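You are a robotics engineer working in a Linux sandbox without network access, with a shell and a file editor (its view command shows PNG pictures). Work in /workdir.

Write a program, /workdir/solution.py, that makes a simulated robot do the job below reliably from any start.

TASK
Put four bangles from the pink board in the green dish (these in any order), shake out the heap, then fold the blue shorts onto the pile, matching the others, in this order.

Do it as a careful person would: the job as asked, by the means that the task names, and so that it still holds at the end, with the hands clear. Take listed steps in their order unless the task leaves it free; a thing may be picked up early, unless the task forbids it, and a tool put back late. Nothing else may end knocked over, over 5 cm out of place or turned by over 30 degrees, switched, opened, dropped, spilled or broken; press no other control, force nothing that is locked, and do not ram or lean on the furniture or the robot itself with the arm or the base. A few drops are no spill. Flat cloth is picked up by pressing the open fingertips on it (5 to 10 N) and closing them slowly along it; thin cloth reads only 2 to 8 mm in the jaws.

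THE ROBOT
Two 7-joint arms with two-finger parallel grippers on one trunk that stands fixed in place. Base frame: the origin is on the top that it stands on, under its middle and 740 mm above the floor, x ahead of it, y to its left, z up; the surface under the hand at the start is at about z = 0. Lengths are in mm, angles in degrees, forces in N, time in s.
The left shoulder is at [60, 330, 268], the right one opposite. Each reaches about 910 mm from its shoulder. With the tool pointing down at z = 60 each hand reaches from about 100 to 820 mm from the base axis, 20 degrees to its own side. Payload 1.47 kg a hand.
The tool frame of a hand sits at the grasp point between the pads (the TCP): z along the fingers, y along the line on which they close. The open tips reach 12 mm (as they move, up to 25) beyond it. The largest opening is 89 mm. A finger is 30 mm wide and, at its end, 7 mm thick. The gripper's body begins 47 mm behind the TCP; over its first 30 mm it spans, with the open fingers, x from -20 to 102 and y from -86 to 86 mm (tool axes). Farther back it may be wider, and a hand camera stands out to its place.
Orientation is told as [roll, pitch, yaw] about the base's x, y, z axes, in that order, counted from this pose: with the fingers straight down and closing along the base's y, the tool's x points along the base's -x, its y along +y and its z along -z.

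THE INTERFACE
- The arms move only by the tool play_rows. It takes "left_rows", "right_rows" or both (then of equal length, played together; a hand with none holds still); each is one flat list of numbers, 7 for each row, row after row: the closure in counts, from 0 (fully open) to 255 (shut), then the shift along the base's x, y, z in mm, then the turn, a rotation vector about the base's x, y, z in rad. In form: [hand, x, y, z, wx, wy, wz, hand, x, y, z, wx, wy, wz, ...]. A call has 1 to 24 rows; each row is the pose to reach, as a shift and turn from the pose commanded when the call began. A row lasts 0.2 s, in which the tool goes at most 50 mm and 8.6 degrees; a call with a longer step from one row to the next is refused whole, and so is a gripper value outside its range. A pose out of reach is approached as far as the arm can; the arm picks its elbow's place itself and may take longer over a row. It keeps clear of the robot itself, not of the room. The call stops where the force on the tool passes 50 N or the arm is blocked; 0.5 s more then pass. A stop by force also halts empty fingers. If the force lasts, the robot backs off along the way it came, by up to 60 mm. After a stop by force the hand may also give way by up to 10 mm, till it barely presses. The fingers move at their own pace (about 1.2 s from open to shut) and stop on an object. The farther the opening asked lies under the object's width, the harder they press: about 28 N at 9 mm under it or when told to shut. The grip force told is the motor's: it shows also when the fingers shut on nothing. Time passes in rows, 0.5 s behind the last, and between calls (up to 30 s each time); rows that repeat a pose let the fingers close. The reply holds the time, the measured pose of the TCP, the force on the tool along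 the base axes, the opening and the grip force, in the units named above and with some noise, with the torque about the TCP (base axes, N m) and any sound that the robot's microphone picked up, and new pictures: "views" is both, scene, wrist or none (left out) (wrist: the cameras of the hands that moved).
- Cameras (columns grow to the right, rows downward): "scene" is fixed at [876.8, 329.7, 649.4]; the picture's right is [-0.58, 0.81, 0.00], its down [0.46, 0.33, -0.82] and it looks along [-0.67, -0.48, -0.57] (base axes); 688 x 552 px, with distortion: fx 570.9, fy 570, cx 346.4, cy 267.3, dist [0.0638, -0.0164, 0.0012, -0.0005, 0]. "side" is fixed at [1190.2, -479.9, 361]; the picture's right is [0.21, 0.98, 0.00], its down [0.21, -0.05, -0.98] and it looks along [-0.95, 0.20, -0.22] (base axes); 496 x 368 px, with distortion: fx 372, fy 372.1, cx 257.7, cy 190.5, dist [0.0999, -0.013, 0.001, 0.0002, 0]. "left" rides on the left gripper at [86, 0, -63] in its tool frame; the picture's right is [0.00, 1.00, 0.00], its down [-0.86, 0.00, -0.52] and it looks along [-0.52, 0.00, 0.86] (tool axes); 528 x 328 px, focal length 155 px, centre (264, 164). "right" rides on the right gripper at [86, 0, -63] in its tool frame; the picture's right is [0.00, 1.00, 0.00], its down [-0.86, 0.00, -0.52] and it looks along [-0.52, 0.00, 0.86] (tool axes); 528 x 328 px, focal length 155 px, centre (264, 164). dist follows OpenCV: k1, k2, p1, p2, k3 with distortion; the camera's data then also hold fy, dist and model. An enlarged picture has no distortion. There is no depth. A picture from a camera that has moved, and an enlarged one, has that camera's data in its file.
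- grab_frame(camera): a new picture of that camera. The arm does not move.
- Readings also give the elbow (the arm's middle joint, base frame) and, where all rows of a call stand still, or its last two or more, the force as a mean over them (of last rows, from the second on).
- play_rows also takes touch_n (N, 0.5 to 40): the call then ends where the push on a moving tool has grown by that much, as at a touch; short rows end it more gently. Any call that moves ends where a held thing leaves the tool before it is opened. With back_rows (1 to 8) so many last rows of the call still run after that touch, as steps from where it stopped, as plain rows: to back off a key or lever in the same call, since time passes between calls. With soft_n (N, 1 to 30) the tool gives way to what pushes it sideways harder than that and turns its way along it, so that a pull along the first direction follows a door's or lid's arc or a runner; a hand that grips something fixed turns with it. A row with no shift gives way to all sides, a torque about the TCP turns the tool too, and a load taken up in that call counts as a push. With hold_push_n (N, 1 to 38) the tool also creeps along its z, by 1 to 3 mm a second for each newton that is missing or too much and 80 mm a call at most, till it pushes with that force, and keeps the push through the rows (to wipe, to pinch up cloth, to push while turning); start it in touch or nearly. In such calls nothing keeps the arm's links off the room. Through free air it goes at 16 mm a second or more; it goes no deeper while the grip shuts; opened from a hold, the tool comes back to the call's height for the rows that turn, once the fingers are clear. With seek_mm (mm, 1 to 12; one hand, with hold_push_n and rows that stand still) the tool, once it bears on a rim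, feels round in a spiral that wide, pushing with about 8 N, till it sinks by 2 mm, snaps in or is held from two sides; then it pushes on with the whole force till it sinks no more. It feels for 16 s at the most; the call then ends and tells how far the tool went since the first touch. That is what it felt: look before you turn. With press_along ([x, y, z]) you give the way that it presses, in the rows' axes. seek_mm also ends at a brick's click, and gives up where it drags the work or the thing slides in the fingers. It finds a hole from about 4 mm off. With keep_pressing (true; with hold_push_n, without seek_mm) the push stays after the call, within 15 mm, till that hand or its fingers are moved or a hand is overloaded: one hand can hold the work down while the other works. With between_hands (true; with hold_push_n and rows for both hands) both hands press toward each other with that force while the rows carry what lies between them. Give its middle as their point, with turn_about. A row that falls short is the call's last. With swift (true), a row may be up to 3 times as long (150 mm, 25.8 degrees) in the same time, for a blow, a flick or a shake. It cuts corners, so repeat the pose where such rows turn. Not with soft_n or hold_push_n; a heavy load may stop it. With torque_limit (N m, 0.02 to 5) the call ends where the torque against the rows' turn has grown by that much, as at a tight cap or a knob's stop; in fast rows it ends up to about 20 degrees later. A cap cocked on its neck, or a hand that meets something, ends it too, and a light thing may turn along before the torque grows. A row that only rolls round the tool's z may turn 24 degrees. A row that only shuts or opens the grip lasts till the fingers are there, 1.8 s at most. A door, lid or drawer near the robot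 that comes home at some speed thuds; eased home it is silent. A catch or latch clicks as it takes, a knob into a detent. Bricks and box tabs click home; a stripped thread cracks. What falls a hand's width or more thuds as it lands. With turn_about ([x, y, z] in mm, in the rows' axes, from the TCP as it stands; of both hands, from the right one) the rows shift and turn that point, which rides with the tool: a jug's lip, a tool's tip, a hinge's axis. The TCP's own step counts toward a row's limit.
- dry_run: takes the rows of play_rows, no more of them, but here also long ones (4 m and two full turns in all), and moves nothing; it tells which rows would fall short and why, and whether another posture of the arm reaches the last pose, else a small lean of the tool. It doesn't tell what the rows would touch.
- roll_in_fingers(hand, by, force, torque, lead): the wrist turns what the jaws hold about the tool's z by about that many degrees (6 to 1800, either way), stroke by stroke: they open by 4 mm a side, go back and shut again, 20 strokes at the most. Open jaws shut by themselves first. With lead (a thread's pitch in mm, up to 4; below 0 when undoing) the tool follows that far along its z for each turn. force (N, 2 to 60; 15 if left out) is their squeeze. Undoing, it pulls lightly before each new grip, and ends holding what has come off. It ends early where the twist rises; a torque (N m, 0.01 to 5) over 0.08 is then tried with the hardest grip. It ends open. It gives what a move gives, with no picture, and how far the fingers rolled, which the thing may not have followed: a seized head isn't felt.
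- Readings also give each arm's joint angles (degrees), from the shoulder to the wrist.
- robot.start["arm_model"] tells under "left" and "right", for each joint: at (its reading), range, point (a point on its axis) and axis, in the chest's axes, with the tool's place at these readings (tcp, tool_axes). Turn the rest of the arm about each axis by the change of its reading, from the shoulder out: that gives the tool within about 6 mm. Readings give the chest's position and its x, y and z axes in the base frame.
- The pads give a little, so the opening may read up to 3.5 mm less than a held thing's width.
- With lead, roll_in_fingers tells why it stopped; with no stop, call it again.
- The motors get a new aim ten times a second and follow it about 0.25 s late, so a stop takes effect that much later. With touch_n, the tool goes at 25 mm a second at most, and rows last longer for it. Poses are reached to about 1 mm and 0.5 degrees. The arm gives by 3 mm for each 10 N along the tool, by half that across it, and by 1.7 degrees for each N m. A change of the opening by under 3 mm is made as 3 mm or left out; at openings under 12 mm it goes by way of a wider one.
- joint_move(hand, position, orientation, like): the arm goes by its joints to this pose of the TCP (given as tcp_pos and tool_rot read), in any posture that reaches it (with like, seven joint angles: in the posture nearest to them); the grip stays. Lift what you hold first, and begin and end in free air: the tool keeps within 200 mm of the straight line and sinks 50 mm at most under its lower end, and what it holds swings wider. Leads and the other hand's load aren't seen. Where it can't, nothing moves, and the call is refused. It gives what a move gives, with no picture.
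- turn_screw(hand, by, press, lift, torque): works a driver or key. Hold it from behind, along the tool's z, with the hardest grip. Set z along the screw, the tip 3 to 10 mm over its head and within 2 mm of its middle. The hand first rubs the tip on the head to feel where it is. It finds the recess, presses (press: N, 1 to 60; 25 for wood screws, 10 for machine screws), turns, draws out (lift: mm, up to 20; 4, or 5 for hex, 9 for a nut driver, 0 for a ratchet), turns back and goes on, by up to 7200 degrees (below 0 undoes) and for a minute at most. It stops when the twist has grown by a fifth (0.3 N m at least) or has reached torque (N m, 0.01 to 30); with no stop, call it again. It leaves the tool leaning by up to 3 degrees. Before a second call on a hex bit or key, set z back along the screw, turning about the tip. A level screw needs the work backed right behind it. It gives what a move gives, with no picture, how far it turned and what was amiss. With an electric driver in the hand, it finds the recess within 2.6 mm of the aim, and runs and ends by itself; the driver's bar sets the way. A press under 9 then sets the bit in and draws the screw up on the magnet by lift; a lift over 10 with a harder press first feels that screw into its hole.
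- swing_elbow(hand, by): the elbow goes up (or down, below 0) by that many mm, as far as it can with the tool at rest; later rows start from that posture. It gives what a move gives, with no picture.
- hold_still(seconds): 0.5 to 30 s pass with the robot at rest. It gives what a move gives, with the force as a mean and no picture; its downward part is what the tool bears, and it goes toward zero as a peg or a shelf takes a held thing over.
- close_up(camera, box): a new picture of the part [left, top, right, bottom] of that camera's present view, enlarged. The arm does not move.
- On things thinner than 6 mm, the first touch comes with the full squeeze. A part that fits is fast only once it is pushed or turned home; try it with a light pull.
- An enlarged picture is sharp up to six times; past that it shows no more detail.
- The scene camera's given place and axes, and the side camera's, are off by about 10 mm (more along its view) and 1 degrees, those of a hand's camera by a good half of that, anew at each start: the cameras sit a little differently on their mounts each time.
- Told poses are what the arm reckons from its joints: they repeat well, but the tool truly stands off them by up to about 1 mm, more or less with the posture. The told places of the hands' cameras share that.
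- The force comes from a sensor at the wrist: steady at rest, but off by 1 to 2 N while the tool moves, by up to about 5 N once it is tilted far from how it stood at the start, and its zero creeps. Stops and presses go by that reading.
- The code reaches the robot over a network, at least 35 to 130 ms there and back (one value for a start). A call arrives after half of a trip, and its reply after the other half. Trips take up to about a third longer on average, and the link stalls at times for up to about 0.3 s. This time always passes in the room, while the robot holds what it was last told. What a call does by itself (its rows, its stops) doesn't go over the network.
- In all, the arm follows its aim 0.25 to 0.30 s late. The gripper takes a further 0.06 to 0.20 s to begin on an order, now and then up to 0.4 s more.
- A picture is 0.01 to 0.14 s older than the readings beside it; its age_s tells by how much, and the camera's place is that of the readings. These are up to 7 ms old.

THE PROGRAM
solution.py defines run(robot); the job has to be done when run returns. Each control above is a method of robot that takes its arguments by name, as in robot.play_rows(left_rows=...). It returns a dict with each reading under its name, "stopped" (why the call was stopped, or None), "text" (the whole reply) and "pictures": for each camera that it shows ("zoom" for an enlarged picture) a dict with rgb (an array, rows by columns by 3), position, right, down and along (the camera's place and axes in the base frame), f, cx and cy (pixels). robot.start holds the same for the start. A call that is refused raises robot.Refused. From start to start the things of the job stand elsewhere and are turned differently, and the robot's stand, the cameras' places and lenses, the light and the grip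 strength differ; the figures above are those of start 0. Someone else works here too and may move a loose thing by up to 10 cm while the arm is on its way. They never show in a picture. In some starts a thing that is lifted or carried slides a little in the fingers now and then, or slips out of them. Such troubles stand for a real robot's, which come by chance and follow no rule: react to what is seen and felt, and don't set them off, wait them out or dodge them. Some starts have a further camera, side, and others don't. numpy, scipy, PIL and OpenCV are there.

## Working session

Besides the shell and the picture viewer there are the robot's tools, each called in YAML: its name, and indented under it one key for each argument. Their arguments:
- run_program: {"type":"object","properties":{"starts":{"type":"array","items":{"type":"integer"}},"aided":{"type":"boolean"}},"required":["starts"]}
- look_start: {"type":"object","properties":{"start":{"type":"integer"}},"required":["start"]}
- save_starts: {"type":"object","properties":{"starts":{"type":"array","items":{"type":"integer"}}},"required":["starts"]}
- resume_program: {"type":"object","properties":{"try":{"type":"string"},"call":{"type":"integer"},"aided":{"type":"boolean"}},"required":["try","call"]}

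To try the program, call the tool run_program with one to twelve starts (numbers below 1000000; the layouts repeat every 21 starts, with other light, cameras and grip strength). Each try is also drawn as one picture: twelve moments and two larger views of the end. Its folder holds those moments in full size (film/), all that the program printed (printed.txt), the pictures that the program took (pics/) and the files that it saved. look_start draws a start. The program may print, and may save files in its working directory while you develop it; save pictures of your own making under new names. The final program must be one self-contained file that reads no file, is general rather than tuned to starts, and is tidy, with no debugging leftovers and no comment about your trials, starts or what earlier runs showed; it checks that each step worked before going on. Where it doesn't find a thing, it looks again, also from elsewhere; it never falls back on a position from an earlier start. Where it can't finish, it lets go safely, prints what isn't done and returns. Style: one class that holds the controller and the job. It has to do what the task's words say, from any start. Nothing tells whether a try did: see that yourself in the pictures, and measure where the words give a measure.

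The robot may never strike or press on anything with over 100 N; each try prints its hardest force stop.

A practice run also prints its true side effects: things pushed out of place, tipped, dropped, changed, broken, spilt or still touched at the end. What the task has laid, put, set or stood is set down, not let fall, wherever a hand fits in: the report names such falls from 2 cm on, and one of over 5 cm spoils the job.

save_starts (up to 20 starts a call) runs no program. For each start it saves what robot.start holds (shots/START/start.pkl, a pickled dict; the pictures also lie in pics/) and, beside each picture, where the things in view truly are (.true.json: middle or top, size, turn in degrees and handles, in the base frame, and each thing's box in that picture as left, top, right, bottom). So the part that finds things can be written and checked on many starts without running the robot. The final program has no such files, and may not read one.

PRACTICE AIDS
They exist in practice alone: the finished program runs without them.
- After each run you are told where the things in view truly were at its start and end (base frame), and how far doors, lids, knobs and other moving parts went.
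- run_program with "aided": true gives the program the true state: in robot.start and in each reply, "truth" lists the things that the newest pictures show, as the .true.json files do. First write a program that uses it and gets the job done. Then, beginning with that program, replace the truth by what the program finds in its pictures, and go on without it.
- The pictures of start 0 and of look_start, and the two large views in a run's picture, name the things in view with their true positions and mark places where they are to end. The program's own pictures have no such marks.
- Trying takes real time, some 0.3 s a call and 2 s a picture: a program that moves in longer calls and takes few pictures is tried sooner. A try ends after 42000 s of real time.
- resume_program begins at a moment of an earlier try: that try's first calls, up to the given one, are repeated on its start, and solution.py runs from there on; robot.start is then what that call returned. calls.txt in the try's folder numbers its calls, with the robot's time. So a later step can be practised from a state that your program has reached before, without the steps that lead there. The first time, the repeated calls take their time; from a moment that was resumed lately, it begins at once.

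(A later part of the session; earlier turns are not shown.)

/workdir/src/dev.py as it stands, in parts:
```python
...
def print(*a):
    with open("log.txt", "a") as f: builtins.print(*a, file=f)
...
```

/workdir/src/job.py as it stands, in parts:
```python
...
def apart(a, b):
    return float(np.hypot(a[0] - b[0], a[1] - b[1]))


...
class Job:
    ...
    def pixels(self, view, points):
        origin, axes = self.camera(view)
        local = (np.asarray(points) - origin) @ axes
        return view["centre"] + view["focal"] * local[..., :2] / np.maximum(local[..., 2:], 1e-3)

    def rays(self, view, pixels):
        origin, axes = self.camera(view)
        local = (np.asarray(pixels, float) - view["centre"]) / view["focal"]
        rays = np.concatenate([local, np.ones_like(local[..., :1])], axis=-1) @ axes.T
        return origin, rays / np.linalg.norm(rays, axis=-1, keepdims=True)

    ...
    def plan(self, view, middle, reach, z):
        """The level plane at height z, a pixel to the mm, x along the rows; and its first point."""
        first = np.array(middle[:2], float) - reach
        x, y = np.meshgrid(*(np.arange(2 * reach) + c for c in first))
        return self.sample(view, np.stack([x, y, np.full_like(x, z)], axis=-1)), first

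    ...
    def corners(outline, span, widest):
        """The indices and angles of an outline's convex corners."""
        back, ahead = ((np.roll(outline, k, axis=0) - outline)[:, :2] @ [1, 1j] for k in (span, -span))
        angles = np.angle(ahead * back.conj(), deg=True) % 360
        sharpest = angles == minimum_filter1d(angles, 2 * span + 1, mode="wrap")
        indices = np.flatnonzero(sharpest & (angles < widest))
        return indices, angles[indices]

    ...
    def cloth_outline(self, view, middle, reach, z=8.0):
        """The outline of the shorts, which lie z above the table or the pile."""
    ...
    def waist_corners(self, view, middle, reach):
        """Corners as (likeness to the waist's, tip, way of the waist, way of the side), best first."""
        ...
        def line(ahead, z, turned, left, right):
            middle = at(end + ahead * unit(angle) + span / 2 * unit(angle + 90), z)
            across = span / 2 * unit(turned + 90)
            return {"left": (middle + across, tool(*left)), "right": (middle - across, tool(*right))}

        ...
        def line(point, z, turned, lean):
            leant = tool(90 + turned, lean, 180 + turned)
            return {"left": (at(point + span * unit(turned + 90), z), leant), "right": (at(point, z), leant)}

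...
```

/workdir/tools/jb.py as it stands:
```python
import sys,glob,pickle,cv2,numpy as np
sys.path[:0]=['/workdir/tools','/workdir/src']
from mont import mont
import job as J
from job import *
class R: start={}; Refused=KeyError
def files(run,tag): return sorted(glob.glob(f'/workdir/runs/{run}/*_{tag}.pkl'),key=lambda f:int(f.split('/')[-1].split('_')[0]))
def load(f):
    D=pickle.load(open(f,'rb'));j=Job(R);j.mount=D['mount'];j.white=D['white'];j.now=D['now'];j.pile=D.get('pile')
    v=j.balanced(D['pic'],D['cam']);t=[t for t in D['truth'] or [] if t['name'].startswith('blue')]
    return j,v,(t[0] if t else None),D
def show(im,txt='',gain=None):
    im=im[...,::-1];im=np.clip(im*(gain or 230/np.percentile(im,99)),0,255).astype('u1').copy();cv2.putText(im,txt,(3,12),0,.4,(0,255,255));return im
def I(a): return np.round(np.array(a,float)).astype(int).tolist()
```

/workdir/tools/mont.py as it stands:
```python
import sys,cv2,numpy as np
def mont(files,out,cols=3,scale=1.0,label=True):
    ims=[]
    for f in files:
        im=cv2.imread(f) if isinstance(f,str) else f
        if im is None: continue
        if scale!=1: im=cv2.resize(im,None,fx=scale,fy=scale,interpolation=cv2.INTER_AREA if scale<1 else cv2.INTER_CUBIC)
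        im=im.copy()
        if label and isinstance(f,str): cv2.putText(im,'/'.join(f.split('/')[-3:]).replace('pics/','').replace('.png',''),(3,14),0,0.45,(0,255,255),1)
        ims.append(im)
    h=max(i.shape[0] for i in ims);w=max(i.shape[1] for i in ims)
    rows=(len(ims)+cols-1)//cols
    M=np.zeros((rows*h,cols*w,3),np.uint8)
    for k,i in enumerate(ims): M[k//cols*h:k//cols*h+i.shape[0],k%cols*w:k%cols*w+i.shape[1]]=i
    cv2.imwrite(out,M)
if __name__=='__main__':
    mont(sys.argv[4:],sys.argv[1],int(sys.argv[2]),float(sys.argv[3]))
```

```bash
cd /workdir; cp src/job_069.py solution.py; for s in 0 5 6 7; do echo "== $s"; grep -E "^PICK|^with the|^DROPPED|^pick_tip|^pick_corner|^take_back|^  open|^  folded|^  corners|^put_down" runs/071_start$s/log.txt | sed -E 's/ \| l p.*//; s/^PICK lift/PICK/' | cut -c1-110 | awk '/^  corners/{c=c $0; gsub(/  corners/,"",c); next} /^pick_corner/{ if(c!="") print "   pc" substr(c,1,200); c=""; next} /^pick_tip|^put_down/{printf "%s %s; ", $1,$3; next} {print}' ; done
```

```text
== 0
   pc [(2.11, 'W9', [55, -621])] [(2.02, 'W10', [56, -617])]
  opening #119 t=126 | r p[127, -649, 251] f[0, 0, -2] g6.4/28 q[-84, -29, 5, 140, 3, 69, -25]
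DROPPED #120 t=127
with the shorts: test drop
  opening #120 t=127
  opening #122 t=130 | r p[126, -650, 251] f[0, 0, 0] g39.6/0 q[-84, -29, 5, 140, 2, 69, -26]
put_down t=131; pick_tip t=157; PICK W81 [310, -646, 31] 8.7
  opening #171 t=162
  opening #177 t=175 | r p[-20, -744, 45] f[1, 1, 1] g4.8/28 q[-70, 12, -30, 139, 12, 32, -25]
put_down t=178;   opening #219 t=205 | r p[473, -554, 29] f[0, -1, 7] g2.8/8 q[-29, 19, 1, 129, -1, 31, -72]
  opening #222 t=209 | r p[474, -555, 29] f[-1, 0, 7] g2.1/28 q[-29, 20, 1, 129, 0, 31, -72]
  opening #227 t=224 | r p[468, -560, 29] f[0, 0, 7] g6.0/5 q[-30, 20, 0, 129, 0, 32, -73]
  opening #230 t=233 | r p[469, -560, 28] f[-1, 0, 7] g3.9/3 q[-30, 20, 0, 129, 0, 31, -73]
pick_tip t=238; PICK H21 [470, -561, 28] 2.8
  opening #235 t=244
  opening #241 t=258 | r p[-20, -745, 46] f[1, 1, 0] g2.8/27 q[-68, 13, -32, 138, 12, 32, -25]
put_down t=261;    pc [(0.83, 'H118', [23, -644])]
pick_tip t=283; PICK H24 [463, -340, 29] 2.8
  opening #287 t=288
  opening #293 t=300 | r p[-19, -745, 45] f[0, 0, 0] g2.8/28 q[-47, 17, -52, 138, 25, 34, -34]
put_down t=303;   opening #335 t=331 | r p[473, -439, 28] f[-1, 1, 8] g3.9/5 q[-15, 14, 0, 138, 0, 27, -38]
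  opening #338 t=340 | r p[473, -439, 28] f[-2, 0, 7] g4.8/4 q[-15, 14, 0, 138, 0, 28, -39]
  opening #341 t=349 | r p[474, -440, 28] f[-2, 1, 7] g4.8/4 q[-15, 14, 0, 138, 0, 28, -39]
  opening #344 t=359 | r p[475, -441, 28] f[-1, 0, 6] g4.8/4 q[-15, 14, 0, 138, 0, 28, -38]
  opening #347 t=368 | r p[477, -442, 28] f[-1, 1, 6] g4.4/4 q[-15, 14, 0, 137, 0, 28, -39]
  opening #350 t=377 | r p[477, -443, 28] f[-2, 0, 7] g5.3/3 q[-15, 14, 0, 137, 0, 28, -39]
pick_tip t=382; PICK W154 [478, -443, 28] 2.3
  opening #355 t=387
  opening #361 t=401 | r p[-21, -745, 46] f[1, 1, 0] g2.8/20 q[-56, 14, -43, 138, 19, 32, -30]
put_down t=404;    pc [(2.03, 'W10', [358, -391])] [(1.35, 'W13', [243, -742]), (0.67, 'W114', [281, -623])] [(1.22, 'W13', [243, -742])] [(1.52, 'W12', [366, -399])]
PICK W19 [339, -413, 29] 8.5
  opening #405 t=459
  opening #428 t=492
  opening #443 t=517
  opening #458 t=541
  opening #473 t=566
  opening #488 t=589
  opening #503 t=613
with the shorts: the waistband's other end was not caught
  opening #505 t=616
  opening #514 t=637 | r p[-20, -745, 45] f[0, 1, 0] g4.8/4 q[-83, 11, -17, 138, 6, 31, -20]
put_down t=640;    pc [(0.78, 'W8', [-43, -738])]
   pc [(0.99, 'W8', [-43, -738])]
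  opening #550 t=666 | r p[456, -370, 31] f[0, 2, 7] g6.9/14 q[-6, 9, 0, 144, 0, 26, -40]
pick_tip t=671; PICK H7 [457, -371, 30] 2.8
  opening #555 t=676
  opening #561 t=690 | r p[-20, -745, 44] f[1, 1, 0] g2.8/28 q[-51, 16, -48, 138, 23, 33, -32]
put_down t=694;    pc [(0.67, 'W71', [292, -385])]
   pc [(0.67, 'W71', [293, -386])]
pick_tip t=719; PICK H91 [469, -421, 29] 4.4
  opening #611 t=724
  opening #617 t=738 | r p[-21, -745, 45] f[1, 1, 0] g3.7/28 q[-55, 15, -44, 138, 20, 33, -30]
put_down t=741;    pc [(1.97, 'W0', [353, -704])] [(2.09, 'W1', [355, -703]), (1.04, 'H16', [396, -524])]
PICK W29 [338, -679, 29] 8.7
with the shorts: the hands do not hold the waistband's ends
  opening #660 t=794
  opening #669 t=812 | r p[-20, -746, 45] f[1, 1, 0] g6.9/12 q[-46, 18, -53, 137, 26, 34, -35]
put_down t=814;    pc [(2.04, 'W106', [-5, -633]), (0.64, 'W97', [-14, -639])] [(1.22, 'W49', [-27, -685])]
   pc [(2.02, 'W105', [-5, -634])] [(1.21, 'W48', [-28, -687])]
  opening #725 t=852 | r p[461, -481, 30] f[1, 0, 6] g5.5/4 q[-46, 15, 24, 138, -13, 29, -38]
  opening #728 t=861 | r p[462, -481, 30] f[-2, 2, 8] g3.9/4 q[-45, 15, 24, 137, -13, 29, -38]
  opening #731 t=870 | r p[463, -482, 30] f[-2, 0, 7] g4.8/3 q[-45, 15, 23, 137, -13, 29, -38]
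  opening #734 t=878 | r p[463, -482, 29] f[-2, 0, 7] g3.9/3 q[-45, 16, 23, 137, -13, 30, -38]
  opening #737 t=887 | r p[464, -483, 29] f[-1, 0, 7] g4.4/2 q[-45, 16, 23, 137, -13, 30, -38]
  opening #740 t=896 | r p[464, -483, 29] f[-2, 1, 7] g3.9/3 q[-45, 16, 23, 137, -13, 29, -38]
pick_tip t=906; PICK H17 [465, -484, 29] 2.8
  opening #745 t=912
  opening #751 t=924 | r p[-20, -745, 45] f[1, 1, 0] g2.8/8 q[-87, 11, -14, 139, 4, 31, -19]
put_down t=927; with the shorts: no end of the waistband shows
  opening #753 t=927
  opening #755 t=929 | r p[-19, -745, 196] f[0, 0, 0] g49.9/0 q[-84, -7, -16, 130, -2, 57, -14]
put_down t=930;   opening #757 t=930
  opening #759 t=932 | r p[-19, -745, 200] f[0, 1, -1] g49.9/0 q[-84, -8, -16, 130, -2, 58, -14]
== 5
   pc [(1.51, 'W11', [69, -681])] [(2.0, 'W9', [64, -686])] [(1.9, 'W9', [68, -683])]
PICK W24 [95, -700, 28] 7.0
  opening #124 t=147 | r p[421, -420, 630] f[0, 0, -3] g6.2/28 q[-65, -20, 26, 71, 25, 105, 47]
DROPPED #125 t=148
with the shorts: test drop
  opening #125 t=148
  opening #127 t=150 | r p[421, -420, 630] f[0, 0, 0] g40.6/0 q[-65, -20, 26, 71, 25, 105, 47]
put_down t=152; pick_tip t=181; PICK W93 [428, -295, 32] 6.6
  opening #165 t=186
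  opening #171 t=199 | r p[-20, -746, 45] f[1, 0, 0] g4.3/28 q[-54, 16, -46, 138, 22, 33, -32]
put_down t=203;    pc [(0.68, 'W114', [-44, -764])] [(1.07, 'W121', [-51, -764])]
   pc [(0.78, 'W115', [-44, -764])] [(0.78, 'W117', [-46, -765])]
  opening #207 t=230 | r p[383, -460, 27] f[0, 0, 6] g3.9/4 q[10, 3, -32, 154, 4, 23, -64]
  opening #210 t=239 | r p[384, -460, 27] f[-1, -1, 7] g3.5/6 q[10, 3, -32, 154, 4, 23, -63]
  opening #213 t=248 | r p[385, -461, 27] f[-1, -1, 7] g3.5/6 q[10, 4, -32, 154, 4, 23, -63]
  opening #216 t=257 | r p[386, -462, 27] f[-1, 0, 7] g3.1/6 q[10, 4, -31, 154, 4, 23, -64]
  opening #219 t=266 | r p[387, -463, 27] f[0, 0, 6] g3.1/7 q[10, 4, -31, 154, 5, 23, -65]
  opening #222 t=275 | r p[388, -463, 27] f[-1, -1, 7] g3.1/8 q[10, 4, -31, 153, 5, 23, -65]
pick_tip t=284; PICK H17 [389, -464, 27] 3.5
  opening #227 t=290
  opening #233 t=302 | r p[-20, -745, 44] f[2, 1, 0] g2.0/28 q[-40, 21, -59, 137, 32, 36, -39]
put_down t=305;    pc [(1.29, 'W20', [494, -359])]
   pc [(1.29, 'W21', [494, -358])]
  opening #280 t=347 | r p[477, -376, 28] f[2, -2, 7] g5.1/4 q[0, 13, -6, 140, 3, 27, -49]
  opening #283 t=356 | r p[478, -377, 28] f[0, 0, 7] g3.5/3 q[-1, 13, -6, 140, 3, 27, -49]
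  opening #286 t=362 | r p[480, -378, 28] f[2, -1, 7] g2.0/28 q[0, 13, -6, 139, 2, 27, -49]
  opening #291 t=378 | r p[471, -380, 30] f[1, 0, 7] g4.7/6 q[-1, 12, -6, 141, 2, 27, -49]
  opening #294 t=387 | r p[472, -381, 30] f[0, -1, 7] g4.3/9 q[-1, 12, -6, 140, 2, 28, -49]
  opening #297 t=396 | r p[474, -382, 30] f[1, -1, 8] g4.3/8 q[-1, 12, -6, 140, 3, 27, -50]
  opening #300 t=405 | r p[475, -383, 30] f[0, -1, 7] g4.3/9 q[-1, 12, -6, 140, 3, 27, -50]
  opening #303 t=415 | r p[477, -385, 29] f[1, -1, 8] g4.3/8 q[-1, 12, -6, 140, 3, 27, -50]
  opening #306 t=424 | r p[478, -385, 29] f[1, -1, 8] g5.1/5 q[-1, 13, -6, 140, 2, 27, -50]
pick_tip t=430; PICK W18 [480, -386, 30] 3.5
  opening #311 t=436
  opening #317 t=449 | r p[-20, -745, 45] f[2, 1, 1] g2.7/28 q[-47, 18, -52, 138, 26, 34, -35]
put_down t=452;   opening #355 t=481 | r p[286, -385, 27] f[1, 1, 7] g3.9/6 q[-15, -19, 2, 177, 2, 22, 78]
  opening #358 t=490 | r p[287, -385, 28] f[1, 1, 6] g5.1/5 q[-15, -18, 2, 176, 2, 22, 78]
  opening #361 t=499 | r p[288, -386, 27] f[-1, 0, 7] g5.1/5 q[-15, -18, 2, 176, 2, 22, 78]
  opening #364 t=508 | r p[289, -386, 27] f[-1, 0, 7] g3.9/6 q[-15, -18, 2, 176, 2, 22, 78]
  opening #367 t=517 | r p[290, -386, 27] f[1, 0, 6] g5.1/5 q[-15, -18, 2, 176, 2, 22, 78]
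  opening #370 t=526 | r p[290, -386, 27] f[0, 0, 6] g3.9/6 q[-16, -18, 2, 176, 2, 22, 78]
pick_tip t=536; PICK H23 [292, -387, 27] 3.9
  opening #375 t=541
  opening #381 t=553 | r p[-18, -745, 45] f[2, 1, 0] g3.1/4 q[-48, 17, -51, 138, 25, 33, -34]
put_down t=556;    pc [(0.85, 'H112', [23, -639])]
   pc [(0.68, 'H19', [-43, -734])] [(0.95, 'H113', [24, -638])]
pick_tip t=578; PICK H151 [464, -389, 28] 8.2
  opening #419 t=585
  opening #425 t=599 | r p[-20, -744, 45] f[1, 1, 2] g5.1/28 q[-49, 17, -50, 138, 24, 34, -33]
put_down t=603; pick_tip t=625; PICK H12 [339, -367, 28] 7.0
  opening #469 t=631
  opening #475 t=643 | r p[-21, -745, 44] f[2, 1, 1] g4.3/28 q[16, -24, -118, 137, -36, 37, 10]
put_down t=646;    pc [(0.64, 'H121', [-11, -636])] [(0.73, 'H4', [392, -581])]
   pc [(0.71, 'H4', [392, -581])]
pick_tip t=672; PICK W16 [349, -324, 27] 7.4
  opening #521 t=677
  opening #527 t=691 | r p[-20, -745, 45] f[2, 1, 1] g3.9/28 q[7, -34, -109, 135, -49, 44, 19]
put_down t=695;   opening #560 t=717 | r p[23, -603, 29] f[2, 1, 8] g5.9/10 q[-46, -17, -61, 167, -35, 26, -50]
   pc [(1.25, 'W144', [10, -579])] [(1.18, 'W144', [9, -578])] [(0.88, 'W143', [11, -579])] [(1.06, 'W146', [11, -574])]
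PICK W120 [22, -604, 30] 4.3
with the shorts: the waistband's other end was not caught
  opening #597 t=773
  opening #606 t=792 | r p[-19, -745, 45] f[2, 1, 3] g3.9/28 q[-58, 14, -42, 138, 19, 32, -30]
put_down t=795;    pc [(1.04, 'W124', [-53, -780])] [(0.95, 'W122', [-54, -778])]
   pc [(0.85, 'W20', [-9, -643]), (0.78, 'W123', [-53, -779])] [(1.05, 'W123', [-53, -779])]
pick_tip t=819; PICK H16 [423, -581, 28] 8.2
with the shorts: stopped in row 13 (right hand): the held thing left the tool; the commanded pose is now the m
  opening #644 t=823
  opening #646 t=826 | r p[210, -648, 594] f[1, 0, 1] g0.0/23 q[-47, -26, -9, 86, -8, 96, 77]
put_down t=828;    pc [(0.7, 'W10', [-6, -663]), (0.68, 'W78', [-14, -741])] [(1.5, 'W21', [-4, -645]), (1.09, 'W22', [-1, -643])] [(1.28, 'W21', [-4, -645]), (0.89, 'W23', [-1, -643])] [(1.25, 'W21', [-4, -645]), (1.19, 
PICK W14 [18, -667, 29] 7.4
with the shorts: the waistband's other end was not caught
  opening #714 t=901
  opening #723 t=921 | r p[-20, -745, 45] f[2, 1, 1] g6.6/28 q[-78, 11, -22, 139, 8, 31, -22]
put_down t=925;   opening #725 t=925
  opening #727 t=927 | r p[-21, -745, 195] f[1, 0, 1] g49.9/0 q[-76, -8, -25, 130, -4, 57, -13]
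== 6
   pc [(2.14, 'W9', [-50, -707])] [(1.82, 'W10', [-50, -705])]
PICK W21 [-20, -700, 29] 8.5
  opening #137 t=165 | r p[420, -566, 530] f[0, 0, -2] g7.6/18 q[-74, -29, 25, 101, 22, 76, -49]
DROPPED #138 t=166
with the shorts: test drop
  opening #138 t=166 | r p[420, -566, 530] f[0, 0, 0] g39.6/0 q[-74, -29, 25, 102, 22, 76, -49]
  opening #143 t=172
put_down t=180;    pc [(1.02, 'W22', [357, -454])] [(0.62, 'W131', [422, -172])] [(0.65, 'W19', [354, -445])]
   pc [(1.09, 'W23', [357, -455])] [(0.78, 'W19', [353, -445])]
pick_tip t=215; PICK W13 [383, -441, 28] 7.2
  opening #205 t=220
  opening #211 t=233 | r p[-19, -745, 45] f[1, 0, 1] g6.5/14 q[-49, 17, -50, 138, 24, 34, -33]
put_down t=236;    pc [(0.67, 'W29', [-55, -766])]
pick_tip t=262; PICK H86 [431, -517, 30] 5.6
  opening #245 t=268
  opening #251 t=280 | r p[-19, -745, 46] f[2, 0, 1] g4.0/28 q[-62, 13, -38, 138, 16, 32, -27]
put_down t=283;    pc [(1.07, 'H34', [76, -788])] [(1.09, 'H32', [80, -787])]
PICK H15 [64, -763, 30] 4.3
with the shorts: the waistband's other end was not caught
  opening #313 t=355
  opening #322 t=375 | r p[-20, -744, 46] f[1, 0, 0] g4.0/28 q[-124, 11, 22, 139, -9, 30, -9]
put_down t=378;    pc [(1.44, 'W36', [438, -355])] [(1.46, 'W36', [438, -354])]
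   pc [(1.45, 'W36', [438, -354])] [(1.44, 'W36', [438, -354])] [(0.73, 'W35', [437, -353])]
pick_tip t=418; PICK W23 [416, -368, 30] 7.9
  opening #383 t=425
  opening #389 t=438 | r p[-18, -745, 45] f[1, 0, 0] g6.5/14 q[-47, 18, -52, 138, 26, 34, -35]
put_down t=442;    pc [(1.14, 'W102', [4, -619])] [(1.32, 'W14', [80, -453]), (1.24, 'W124', [32, -563])] [(1.06, 'W23', [74, -445])] [(0.87, 'W41', [76, -492])]
  opening #421 t=464 | r p[130, -612, 19] f[0, 2, 6] g79.6/2 q[-9, -12, -74, 164, -30, 22, 44]
   pc [(1.4, 'W94', [10, -703])] [(1.37, 'W9', [75, -525]), (1.31, 'W119', [30, -639])] [(1.0, 'W103', [13, -695]), (0.65, 'W17', [65, -528])] [(1.53, 'W5', [76, -530])] [(0.91, 'W17', [65, -527])] [(1.83,
pick_tip t=503; PICK H19 [404, -418, 28] 2.9
  opening #469 t=508
  opening #475 t=522 | r p[-20, -745, 45] f[1, 1, 0] g2.9/28 q[-77, 12, -24, 138, 9, 31, -22]
put_down t=526;    pc [(0.63, 'H140', [9, -618])]
   pc [(0.62, 'W5', [250, -396])]
pick_tip t=550; PICK H103 [429, -469, 30] 4.9
  opening #529 t=555
  opening #535 t=568 | r p[-20, -745, 45] f[1, 0, 0] g4.0/28 q[-56, 15, -43, 138, 19, 33, -29]
put_down t=571; pick_tip t=593; PICK H14 [393, -468, 32] 5.9
  opening #573 t=598
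  opening #579 t=612 | r p[-20, -745, 45] f[1, 1, 2] g4.9/28 q[-55, 15, -44, 138, 19, 33, -30]
put_down t=616;    pc [(1.61, 'W66', [331, -719])] [(1.38, 'W67', [331, -720])]
PICK W42 [308, -703, 28] 7.9
with the shorts: stopped in row 6 (right hand): the held thing left the tool; the commanded pose is now the me
  opening #620 t=656
  opening #622 t=658 | r p[420, -420, 630] f[0, 0, 0] g0.0/23 q[-86, -25, 34, 70, 36, 110, -1]
put_down t=666;    pc [(0.76, 'H106', [349, -588])] [(0.78, 'W61', [302, -332])]
   pc [(0.97, 'W62', [301, -332])]
pick_tip t=702; PICK W71 [386, -238, 30] 6.5
  opening #679 t=707
  opening #685 t=722 | r p[-19, -745, 45] f[1, 1, 0] g5.2/28 q[5, -38, -106, 135, -53, 47, 22]
put_down t=725; pick_tip t=750; PICK H31 [362, -490, 31] 4.9
  opening #723 t=755
  opening #729 t=768 | r p[-20, -745, 45] f[1, 0, 0] g3.2/28 q[-42, 20, -58, 137, 30, 35, -37]
put_down t=771;    pc [(0.74, 'H151', [13, -638])] [(1.38, 'W100', [426, -503])] [(1.03, 'W102', [429, -504])]
PICK W79 [399, -507, 28] 5.2
with the shorts: the waistband's other end was not caught
  opening #789 t=843
  opening #798 t=863 | r p[-19, -745, 44] f[1, 1, 0] g4.9/28 q[-42, 21, -58, 137, 31, 36, -38]
put_down t=866;   opening #841 t=892 | r p[331, -540, 31] f[-1, 0, 7] g4.3/9 q[-14, 1, -24, 155, 1, 24, -56]
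  opening #844 t=902 | r p[332, -541, 31] f[-2, 0, 8] g3.2/8 q[-14, 1, -24, 155, 2, 24, -57]
  opening #847 t=911 | r p[332, -541, 31] f[0, 0, 7] g3.6/4 q[-14, 2, -24, 155, 2, 24, -57]
  opening #850 t=920 | r p[333, -542, 31] f[-1, 1, 8] g3.2/6 q[-14, 2, -24, 155, 2, 24, -57]
  opening #853 t=929 | r p[333, -542, 31] f[-1, 1, 6] g3.2/8 q[-14, 2, -24, 154, 1, 24, -56]
pick_tip t=934; PICK H10 [334, -542, 31] 2.3
  opening #858 t=939
  opening #864 t=955 | r p[-20, -746, 45] f[1, 1, 0] g2.3/28 q[-55, 16, -44, 138, 20, 33, -31]
put_down t=958; with the shorts: no end of the waistband shows
  opening #866 t=958
  opening #868 t=959 | r p[-21, -746, 195] f[0, 0, 0] g49.7/0 q[-49, -10, -50, 130, -9, 58, -9]
put_down t=961;   opening #870 t=961
  opening #872 t=963 | r p[-21, -746, 200] f[0, 0, -1] g49.7/0 q[-49, -11, -50, 129, -9, 58, -8]
== 7
   pc [(0.93, 'W10', [65, -669])] [(1.79, 'W7', [62, -673])] [(1.35, 'W11', [60, -670])]
PICK W21 [87, -687, 29] 8.0
  opening #132 t=167
DROPPED #133 t=168
with the shorts: test drop
  opening #133 t=168
  opening #143 t=188 | r p[-19, -745, 45] f[1, 0, 0] g4.0/28 q[-46, 18, -53, 138, 26, 34, -34]
put_down t=191;    pc [(1.03, 'W120', [58, -621]), (0.64, 'W14', [-49, -743])]
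   pc [(0.72, 'W12', [-48, -743])]
pick_tip t=217; PICK H119 [483, -527, 28] 6.8
  opening #181 t=224
  opening #187 t=239 | r p[-21, -745, 45] f[1, 0, 0] g2.8/6 q[-64, 13, -36, 138, 15, 32, -27]
put_down t=242;    pc [(1.69, 'W12', [342, -289])] [(1.6, 'W12', [333, -293])]
PICK W26 [325, -323, 29] 8.0
  opening #237 t=306
  opening #240 t=314
  opening #243 t=322
  opening #246 t=330
  opening #249 t=338
  opening #252 t=346
with the shorts: the hands do not hold the waistband's ends
  opening #256 t=358
  opening #265 t=380 | r p[-20, -745, 46] f[1, 0, 0] g7.2/25 q[-68, 12, -32, 139, 12, 31, -25]
put_down t=383;   opening #309 t=411 | r p[424, -533, 30] f[-1, -1, 7] g4.4/4 q[-28, 12, -1, 140, 0, 28, -48]
  opening #312 t=421 | r p[424, -534, 30] f[-2, -1, 7] g3.2/5 q[-28, 12, -1, 140, 0, 28, -50]
pick_tip t=425; PICK H69 [424, -534, 29] 2.4
  opening #317 t=432
  opening #323 t=446 | r p[-19, -745, 45] f[1, 0, 0] g2.4/28 q[-66, 13, -33, 139, 14, 31, -26]
put_down t=449;    pc [(1.39, 'W18', [414, -435])] [(1.25, 'W19', [413, -433])]
   pc [(1.43, 'W18', [413, -435])] [(0.97, 'W19', [414, -433])]
pick_tip t=486; PICK W26 [402, -464, 30] 8.8
  opening #375 t=493
  opening #381 t=506 | r p[-19, -745, 45] f[1, 0, 1] g7.2/13 q[-56, 15, -44, 138, 19, 33, -30]
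put_down t=509;    pc [(1.97, 'W3', [307, -674])] [(1.38, 'W175', [135, -726])] [(1.84, 'W4', [303, -678]), (1.43, 'W40', [4, -760])] [(1.41, 'W172', [132, -727])]
pick_tip t=562; PICK H114 [291, -402, 28] 10.0
  opening #431 t=567
  opening #437 t=580 | r p[-20, -747, 46] f[2, 1, 4] g8.0/13 q[-48, 18, -51, 137, 25, 34, -34]
put_down t=584; pick_tip t=610; PICK H15 [373, -496, 29] 3.2
  opening #490 t=615
  opening #496 t=629 | r p[-20, -745, 45] f[1, 0, 0] g2.8/28 q[-77, 11, -23, 139, 8, 31, -22]
put_down t=633;    pc [(1.71, 'H71', [2, -648]), (0.76, 'H58', [-12, -656])] [(0.61, 'H203', [78, -540])] [(0.79, 'W6', [490, -577])] [(0.81, 'W6', [490, -577])]
   pc [(1.7, 'H71', [2, -648]), (0.9, 'H58', [-11, -656])] [(0.82, 'W6', [490, -577])]
  opening #556 t=668 | r p[450, -526, 30] f[1, -2, 7] g7.2/14 q[-48, 16, 20, 136, -11, 29, -41]
  opening #559 t=678 | r p[452, -528, 30] f[-2, -1, 6] g7.2/10 q[-48, 16, 20, 135, -11, 30, -41]
pick_tip t=683; PICK H13 [453, -530, 30] 6.0
  opening #564 t=688
  opening #571 t=703 | r p[-20, -744, 45] f[2, 1, 0] g5.6/28 q[-45, 18, -54, 138, 27, 34, -36]
put_down t=706;    pc [(0.64, 'W154', [-12, -625])] [(1.0, 'W8', [261, -702])] [(0.83, 'W10', [262, -704])]
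   pc [(0.61, 'W127', [-17, -652])] [(1.0, 'W7', [261, -701])]
pick_tip t=734; PICK H48 [325, -430, 33] 2.8
  opening #617 t=739
  opening #623 t=752 | r p[-18, -745, 45] f[1, 0, 0] g2.4/28 q[-45, 18, -54, 138, 28, 34, -36]
put_down t=756;    pc [(0.97, 'W80', [-41, -645])]
  opening #663 t=783 | r p[434, -571, 30] f[0, 0, 7] g4.8/3 q[-32, 16, 0, 134, 0, 29, -54]
  opening #666 t=792 | r p[434, -572, 30] f[-1, -1, 6] g3.2/6 q[-33, 16, 0, 134, 1, 29, -54]
pick_tip t=797; PICK H8 [435, -573, 29] 2.8
  opening #671 t=802
  opening #677 t=816 | r p[-21, -744, 45] f[1, 0, 0] g2.8/28 q[-69, 12, -31, 138, 12, 32, -25]
put_down t=820;    pc [(1.5, 'W121', [447, -554])]
   pc [(0.86, 'H133', [18, -633])] [(1.53, 'W120', [447, -553])]
pick_tip t=863; PICK W25 [440, -451, 29] 4.8
  opening #729 t=868
  opening #735 t=881 | r p[-19, -746, 45] f[1, 0, 0] g4.4/28 q[-56, 15, -44, 138, 19, 32, -30]
put_down t=885;    pc [(1.08, 'H84', [246, -307])]
   pc [(1.02, 'H85', [246, -308])]
  opening #785 t=916 | r p[375, -376, 27] f[-1, -1, 6] g4.4/7 q[33, -3, -43, 160, -4, 22, -37]
  opening #788 t=925 | r p[376, -377, 28] f[-1, 0, 7] g4.8/5 q[33, -2, -42, 160, -4, 22, -37]
  opening #791 t=935 | r p[378, -377, 28] f[-1, 0, 7] g4.8/7 q[33, -2, -42, 159, -4, 22, -37]
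  opening #794 t=943 | r p[379, -377, 27] f[-1, 0, 7] g4.4/9 q[33, -2, -42, 159, -3, 22, -38]
  opening #797 t=952 | r p[379, -378, 28] f[-1, -1, 7] g4.4/10 q[33, -2, -42, 159, -3, 23, -38]
pick_tip t=958; PICK H67 [380, -378, 27] 3.6
  opening #802 t=964
  opening #808 t=977 | r p[-20, -746, 44] f[1, 0, 0] g3.2/28 q[7, -34, -110, 135, -48, 44, 18]
put_down t=980; with the shorts: no end of the waistband shows
  opening #810 t=980
  opening #812 t=982 | r p[-20, -745, 195] f[0, 0, 0] g50.0/0 q[-18, -32, -75, 128, -34, 66, 10]
put_down t=984;   opening #814 t=984
  opening #816 t=986 | r p[-20, -745, 200] f[0, 0, -1] g50.0/0 q[-18, -32, -74, 127, -33, 67, 10]
```

```bash
cd /workdir; cat > tools/lg.sh <<'E'
#!/bin/sh
grep -E "^PICK|^with the|^DROPPED|^take_back|^  open [^i]|^  folded|^  halved|^  W2|^take_free|^stretch" runs/$1/log.txt | sed -E 's/ q\[[^]]*\]//g; s/ f\[[^]]*\]//g; s/^PICK lift/PICK/' | cut -c1-135
E
for s in 0 5 7; do echo "== $s"; sh tools/lg.sh 071_start$s | grep -v "^PICK H\|^PICK W[0-9][0-9][0-9]"; done
```

```text
== 0
DROPPED #120 t=127 | l p[330, 330, 380] g88.8/0 | r p[126, -650, 251] g39.6/0
with the shorts: test drop
PICK W81 [310, -646, 31] 8.7
PICK W19 [339, -413, 29] 8.5
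  W2 [301, -428, 273] true [[72, -17, -628], [-23, 22, -489], [-1, 8, -11], [-113, 3, -354]]
  W2 [305, -434, 272] true [[72, -16, -628], [-26, 18, -490], [-1, 8, -10], [-111, -14, -354]]
  W2 [306, -422, 279] true [[72, -16, -628], [-24, 27, -492], [3, 10, -9], [-109, -1, -350]]
  W2 [309, -398, 278] true [[68, -26, -628], [-17, 32, -490], [4, 10, -8], [-105, 26, -351]]
  W2 [310, -400, 276] true [[68, -24, -628], [-19, 30, -490], [3, 10, -9], [-105, 25, -351]]
  W2 [311, -396, 277] true [[68, -26, -628], [-20, 30, -490], [3, 10, -8], [-105, 26, -351]]
  W2 [311, -397, 277] true [[68, -26, -628], [-19, 30, -490], [3, 10, -8], [-105, 26, -351]]
  W2 [312, -395, 277] true [[67, -26, -628], [-20, 30, -490], [3, 10, -8], [-105, 27, -351]]
take_free_corner #505 t=616 | l p[359, -209, 293] g88.8/0 | r p[420, -420, 630] g8.1/14
with the shorts: the waistband's other end was not caught
PICK W29 [338, -679, 29] 8.7
  W2 [345, -380, 310] true [[117, 19, -628], [0, 48, -438], [-15, -3, -28], [-61, 44, -329]]
take_free_corner #659 t=792 | l p[392, -350, 326] g3.2/28 | r p[420, -420, 630] g6.9/12
stretch_and_shake #660 t=794 | l p[419, -281, 527] g3.2/28 | r p[420, -565, 530] g7.1/12
with the shorts: the hands do not hold the waistband's ends
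with the shorts: no end of the waistband shows
== 5
PICK W24 [95, -700, 28] 7.0
DROPPED #125 t=148 | l p[330, 330, 379] g88.9/0 | r p[421, -420, 630] g40.6/0
take_free_corner #125 t=148 | l p[330, 330, 379] g88.9/0 | r p[421, -420, 630] g40.6/0
with the shorts: test drop
PICK W93 [428, -295, 32] 6.6
PICK W18 [480, -386, 30] 3.5
PICK W16 [349, -324, 27] 7.4
  W2 False true [[53, 9, -477], [79, 72, -510], [52, -73, -201], [10, -97, -86]]
  W2 False true [[25, -26, -482], [87, -55, -514], [-50, -42, -204], [-78, -27, -88]]
  W2 False true [[-1, -21, -493], [11, -89, -528], [-55, 38, -208], [-47, 68, -97]]
  W2 False true [[37, 14, -491], [33, 82, -529], [74, -56, -206], [62, -81, -87]]
take_free_corner #597 t=773 | l p[380, -170, 220] g88.9/0 | r p[420, -420, 630] g3.9/28
with the shorts: the waistband's other end was not caught
with the shorts: stopped in row 13 (right hand): the held thing left the tool; the commanded pose is now the measured one
PICK W14 [18, -667, 29] 7.4
  W2 False true [[37, 85, -441], [91, 20, -622], [39, -69, -319], [-4, -5, -23]]
  W2 False true [[102, -5, -446], [38, -73, -622], [-31, -42, -327], [-2, 8, -22]]
  W2 False true [[66, -66, -456], [-14, -63, -628], [-52, 25, -329], [9, 13, -17]]
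  W2 False true [[-17, 83, -453], [66, 47, -626], [65, -36, -326], [5, -11, -18]]
take_free_corner #714 t=901 | l p[380, -170, 220] g88.9/0 | r p[420, -420, 630] g6.6/27
with the shorts: the waistband's other end was not caught
== 7
PICK W21 [87, -687, 29] 8.0
  W2 [345, -371, 302] true [[-26, -45, -450], [50, -115, -628], [-68, 51, -343], [2, 5, -31]]
take_free_corner #131 t=163 | l p[391, -346, 317] g2.8/28 | r p[420, -421, 630] g4.8/28
DROPPED #133 t=168 | l p[421, -280, 530] g40.0/0 | r p[420, -565, 530] g4.4/28
stretch_and_shake #133 t=168 | l p[421, -280, 530] g40.0/0 | r p[420, -565, 530] g4.4/28
with the shorts: test drop
PICK W26 [325, -323, 29] 8.0
  W2 False true [[2, 49, -436], [65, -29, -626], [-38, -61, -344], [-1, 10, -32]]
  W2 [353, -403, 300] true [[36, 41, -438], [17, -60, -628], [-73, 2, -346], [12, 17, -24]]
take_free_corner #255 t=355 | l p[398, -365, 316] g4.4/10 | r p[420, -421, 630] g7.2/25
stretch_and_shake #256 t=358 | l p[419, -282, 528] g4.4/10 | r p[420, -564, 530] g7.6/26
with the shorts: the hands do not hold the waistband's ends
PICK W26 [402, -464, 30] 8.8
PICK W25 [440, -451, 29] 4.8
with the shorts: no end of the waistband shows
```

```bash
cd /workdir; for s in 8 9 10 11; do echo "== $s"; sh tools/lg.sh 071_start$s | awk '/^DROPPED/{d=1} d' | grep -v "^  W2" | cut -c1-105 | awk '/^PICK/{printf "%s ", $2; next} {print}'; done; for s in 1 2 3 4; do echo "== $s"; sh tools/lg.sh 071_start$s | grep -E "^PICK|folded"|cut -c1-60; done
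```

```text
== 8
DROPPED #163 t=239 | l p[232, -170, 369] g8.0/16 | r p[566, -172, 366] g40.0/0
with the shorts: test drop
H60 H24 W89 W11 take_free_corner #376 t=498 | l p[401, -371, 294] g3.6/28 | r p[420, -420, 630] g3.6/28
stretch_and_shake #381 t=506 | l p[419, -282, 528] g3.6/28 | r p[421, -600, 530] g4.0/28
  open ([164, -308, 0], 1, [[194, 166], [281, 216]])
  halved ([441, -439, 0], [-7, 274, 293])
  halved ([442, -525, 0], [-5, 283, 303])
  folded [-1, 0, -10, 11] pile [389, -159, 38] 7.4
== 9
DROPPED #189 t=288 | l p[232, -170, 370] g40.0/0 | r p[571, -170, 365] g4.8/28
with the shorts: test drop
W13 H23 W30 H15 W4 H16 W19 H84 H13 with the shorts: no end of the waistband shows
== 10
DROPPED #203 t=302 | l p[390, -108, 348] g40.0/0 | r p[347, -299, 350] g9.5/28
with the shorts: test drop
H5 W86 H23 W98 H77 H21 W25 H62 W27 H30 with the shorts: stopped in row 15 (right hand): the held thing left the tool; the commanded pose is now 
H26 take_free_corner #811 t=924 | l p[388, -333, 318] g6.0/28 | r p[420, -420, 630] g4.8/17
stretch_and_shake #816 t=931 | l p[420, -281, 529] g6.0/28 | r p[421, -601, 531] g4.8/17
  open None
with the shorts: the shorts do not lie open
== 11
DROPPED #132 t=173 | l p[655, -187, 501] g6.0/15 | r p[655, -505, 500] g40.1/0
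with the shorts: test drop
W25 H9 W11 H19 W26 H22 H16 H19 take_free_corner #622 t=642 | l p[380, -170, 220] g88.8/0 | r p[420, -420, 630] g3.6/7
with the shorts: the waistband's other end was not caught
H35 H70 H30 H84 H53 with the shorts: no end of the waistband shows
== 1
PICK W16 [75, -619, 32] 7.8
  folded [7, -4, -5, 5] pile [370, -78, 38] 0.5
== 2
PICK W16 [93, -655, 29] 7.6
  folded [2, -3, -4, 3] pile [391, -235, 38] 1.2
== 3
PICK W13 [-17, -719, 30] 11.2
  folded [1, -4, -6, -15] pile [372, -110, 38] -2.3
== 4
PICK W12 [-29, -589, 32] 7.3
  folded [3, -12, -2, -7] pile [383, -64, 38] 4.9
```

```bash
cd /workdir; cat > tmp/e1.py <<'E'
import sys;sys.path[:0]=['/workdir/tools']
from jb import *
out=[]
for s in (0,5,6,7,8,9,10,11):
    for f in files(f'071_start{s}','pick_corner'):
        D=pickle.load(open(f,'rb'))
        if D['pic']['f']<170: continue
        j,v,t,_=load(f);h,w=v['rgb'].shape[:2];o,r=j.rays(v,np.array([w/2,h/2]));p=o+r*(8-o[2])/r[2]
        if j.now['time']<160 or t is None: continue
        C=np.array(t['own_corners']);dw=min(apart(p,c) for c in C[2:])
        if dw>55: continue
        E=j.waist_corners(v,p,150);im,first=j.plan(v,p,85,8);im=show(im,f"s{s} t{j.now['time']:.0f} {E[0][0] if E else -9:.1f}")
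        for c in C[2:]: cv2.circle(im,tuple(I(c[:2]-first)),3,(0,0,255),1)
        if E:
            _,tip,al,inw=E[0];cv2.line(im,tuple(I(tip[:2]-first)),tuple(I((tip+40*al)[:2]-first)),(0,255,0));cv2.circle(im,tuple(I((tip+21*al+22*inw)[:2]-first)),2,(0,255,255),-1)
        out.append(im)
print(len(out));mont(out,'tmp/a.png',9)
E
python3 tmp/e1.py
```

```text
34
```

View /workdir/tmp/a.png

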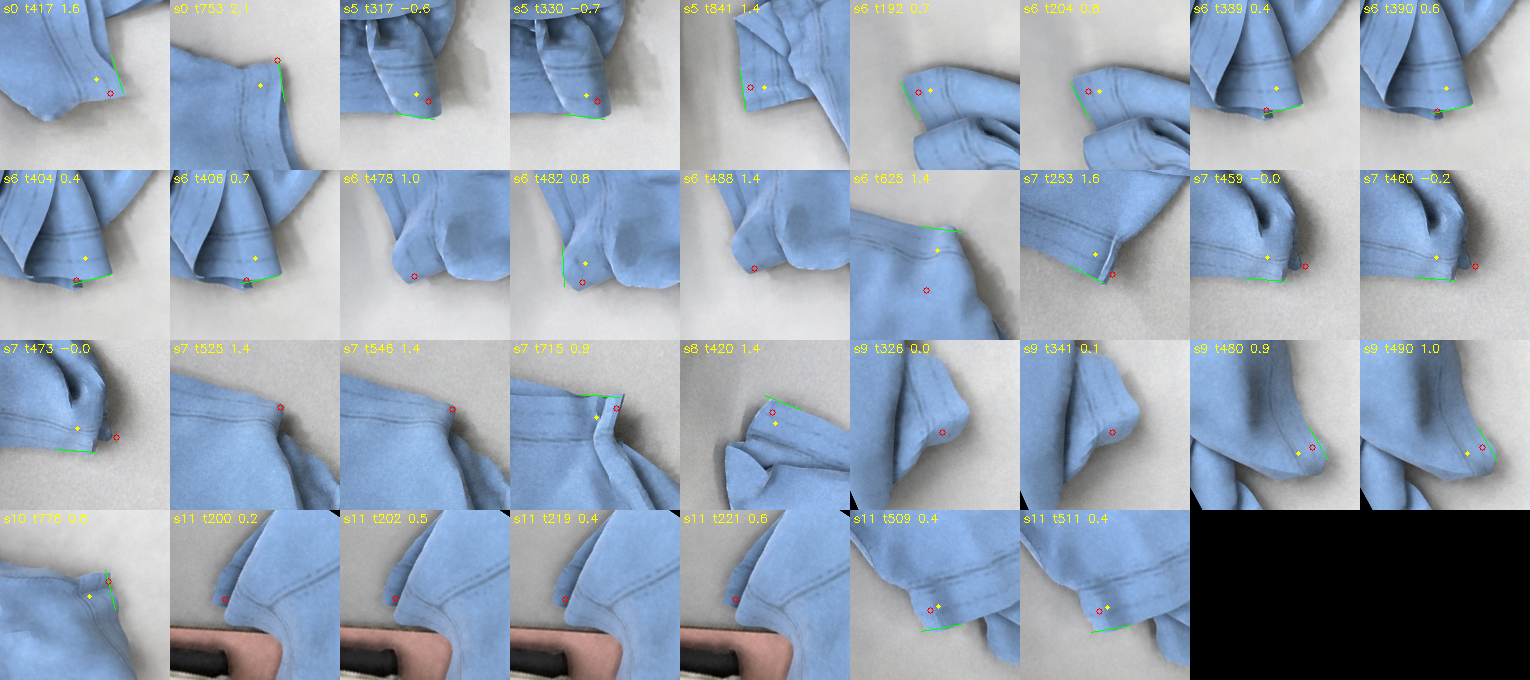

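```bash
cd /workdir; cat > tmp/e2.py <<'E'
import sys;sys.path[:0]=['/workdir/tools']
from jb import *
out=[]
for s,t0,t1 in ((0,500,512),(0,770,790),(7,275,300),(5,855,880),(1,150,200)):
    n=0
    for f in files(f'071_start{s}','take_free_corner'):
        j,v,t,D=load(f)
        if not t0<j.now['time']<t1 or n>=3: continue
        n+=1;im=show(v['rgb'],f"s{s} t{j.now['time']:.0f}",150)
        if t:
            for c in t['own_corners'][2:]: cv2.circle(im,tuple(I(j.pixels(v,np.array(c,float)))),5,(0,0,255),1)
        out.append(cv2.resize(im[:,100:428],(300,300)))
mont(out,'tmp/a.png',6)
for s,tt in ((7,525),(9,326),(11,200),(6,478)):
    for f in files(f'071_start{s}','pick_corner'):
        j,v,t,D=load(f)
        if round(j.now['time'])!=tt or D['pic']['f']<170: continue
        h,w=v['rgb'].shape[:2];o,r=j.rays(v,np.array([w/2,h/2]));p=o+r*(8-o[2])/r[2]
        ol=j.cloth_outline(v,p,150);idx,ang=j.corners(ol,18,150)
        print(s,tt,[(int(apart(ol[i],p)),int(a)) for i,a in zip(idx,ang) if apart(ol[i],p)<60],[(round(e[0],1),int(apart(e[1],p))) for e in j.waist_corners(v,p,150)][:5])
E
python3 tmp/e2.py; grep -A3 "PICK lift W26 \[325" runs/071_start7/log.txt | cut -c1-100; grep "shut #2[3-5][0-9] " runs/071_start7/log.txt | cut -c1-90;  grep "shut #4[2-5][0-9] " runs/071_start0/log.txt | cut -c1-90
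```

```text
7 525 [(32, 101)] [(np.float64(1.4), 160), (np.float64(0.1), 164), (np.float64(-1.2), 121), (np.float64(-1.4), 24), (np.float64(-1.7), 114)]
9 326 [(36, 131)] [(np.float64(0.0), 158), (np.float64(-0.0), 154)]
11 200 [(42, 107), (38, 108)] [(np.float64(0.2), 210), (np.float64(0.1), 210), (np.float64(0.1), 151), (np.float64(-0.1), 154), (np.float64(-0.8), 45)]
6 478 [(32, 117)] [(np.float64(1.0), 164), (np.float64(0.9), 37), (np.float64(-0.4), 168), (np.float64(-0.5), 37)]
PICK lift W26 [325, -323, 29] 8.0
lift #216 t=266 | l p[330, 330, 380] f[0, 0, 1] g50.0/0 q[2, -39, -1, 126, -1, 93, -119] | r p[272, 
pick_up #216 t=266 | l p[330, 330, 380] f[0, 0, 1] g50.0/0 q[2, -39, -1, 126, -1, 93, -119] | r p[27
  W2 False true [[2, 49, -436], [65, -29, -626], [-38, -61, -344], [-1, 10, -32]]
  shut #237 t=306 | l p[398, -366, 316] f[0, 0, 0] g4.4/7 q[42, 37, 22, 95, 154, 57, -173]
  shut #240 t=314 | l p[398, -366, 316] f[0, 0, 0] g4.4/10 q[42, 37, 22, 95, 154, 57, -173
  shut #243 t=322 | l p[398, -366, 316] f[0, 0, 0] g4.4/10 q[42, 37, 22, 95, 154, 57, -173
  shut #246 t=330 | l p[398, -365, 316] f[0, 0, 0] g4.8/5 q[42, 37, 22, 95, 154, 57, -173]
  shut #249 t=338 | l p[398, -365, 316] f[0, 0, 0] g4.4/7 q[42, 37, 22, 95, 154, 57, -173]
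  shut #252 t=346 | l p[398, -365, 316] f[0, 0, 0] g4.4/9 q[42, 38, 22, 95, 154, 58, -173]
  shut #255 t=355 | l p[398, -365, 316] f[0, 0, 0] g4.4/10 q[42, 38, 22, 95, 154, 58, -173
  shut #428 t=492 | l p[383, -323, 294] f[-2, 1, -1] g0.0/23 q[41, 32, 19, 108, 156, 66, -
  shut #443 t=517 | l p[384, -324, 293] f[-2, 1, -1] g0.0/23 q[41, 32, 19, 108, 156, 66, -
  shut #458 t=541 | l p[384, -326, 291] f[-1, 1, -1] g0.0/23 q[41, 33, 19, 107, 155, 66, -
```

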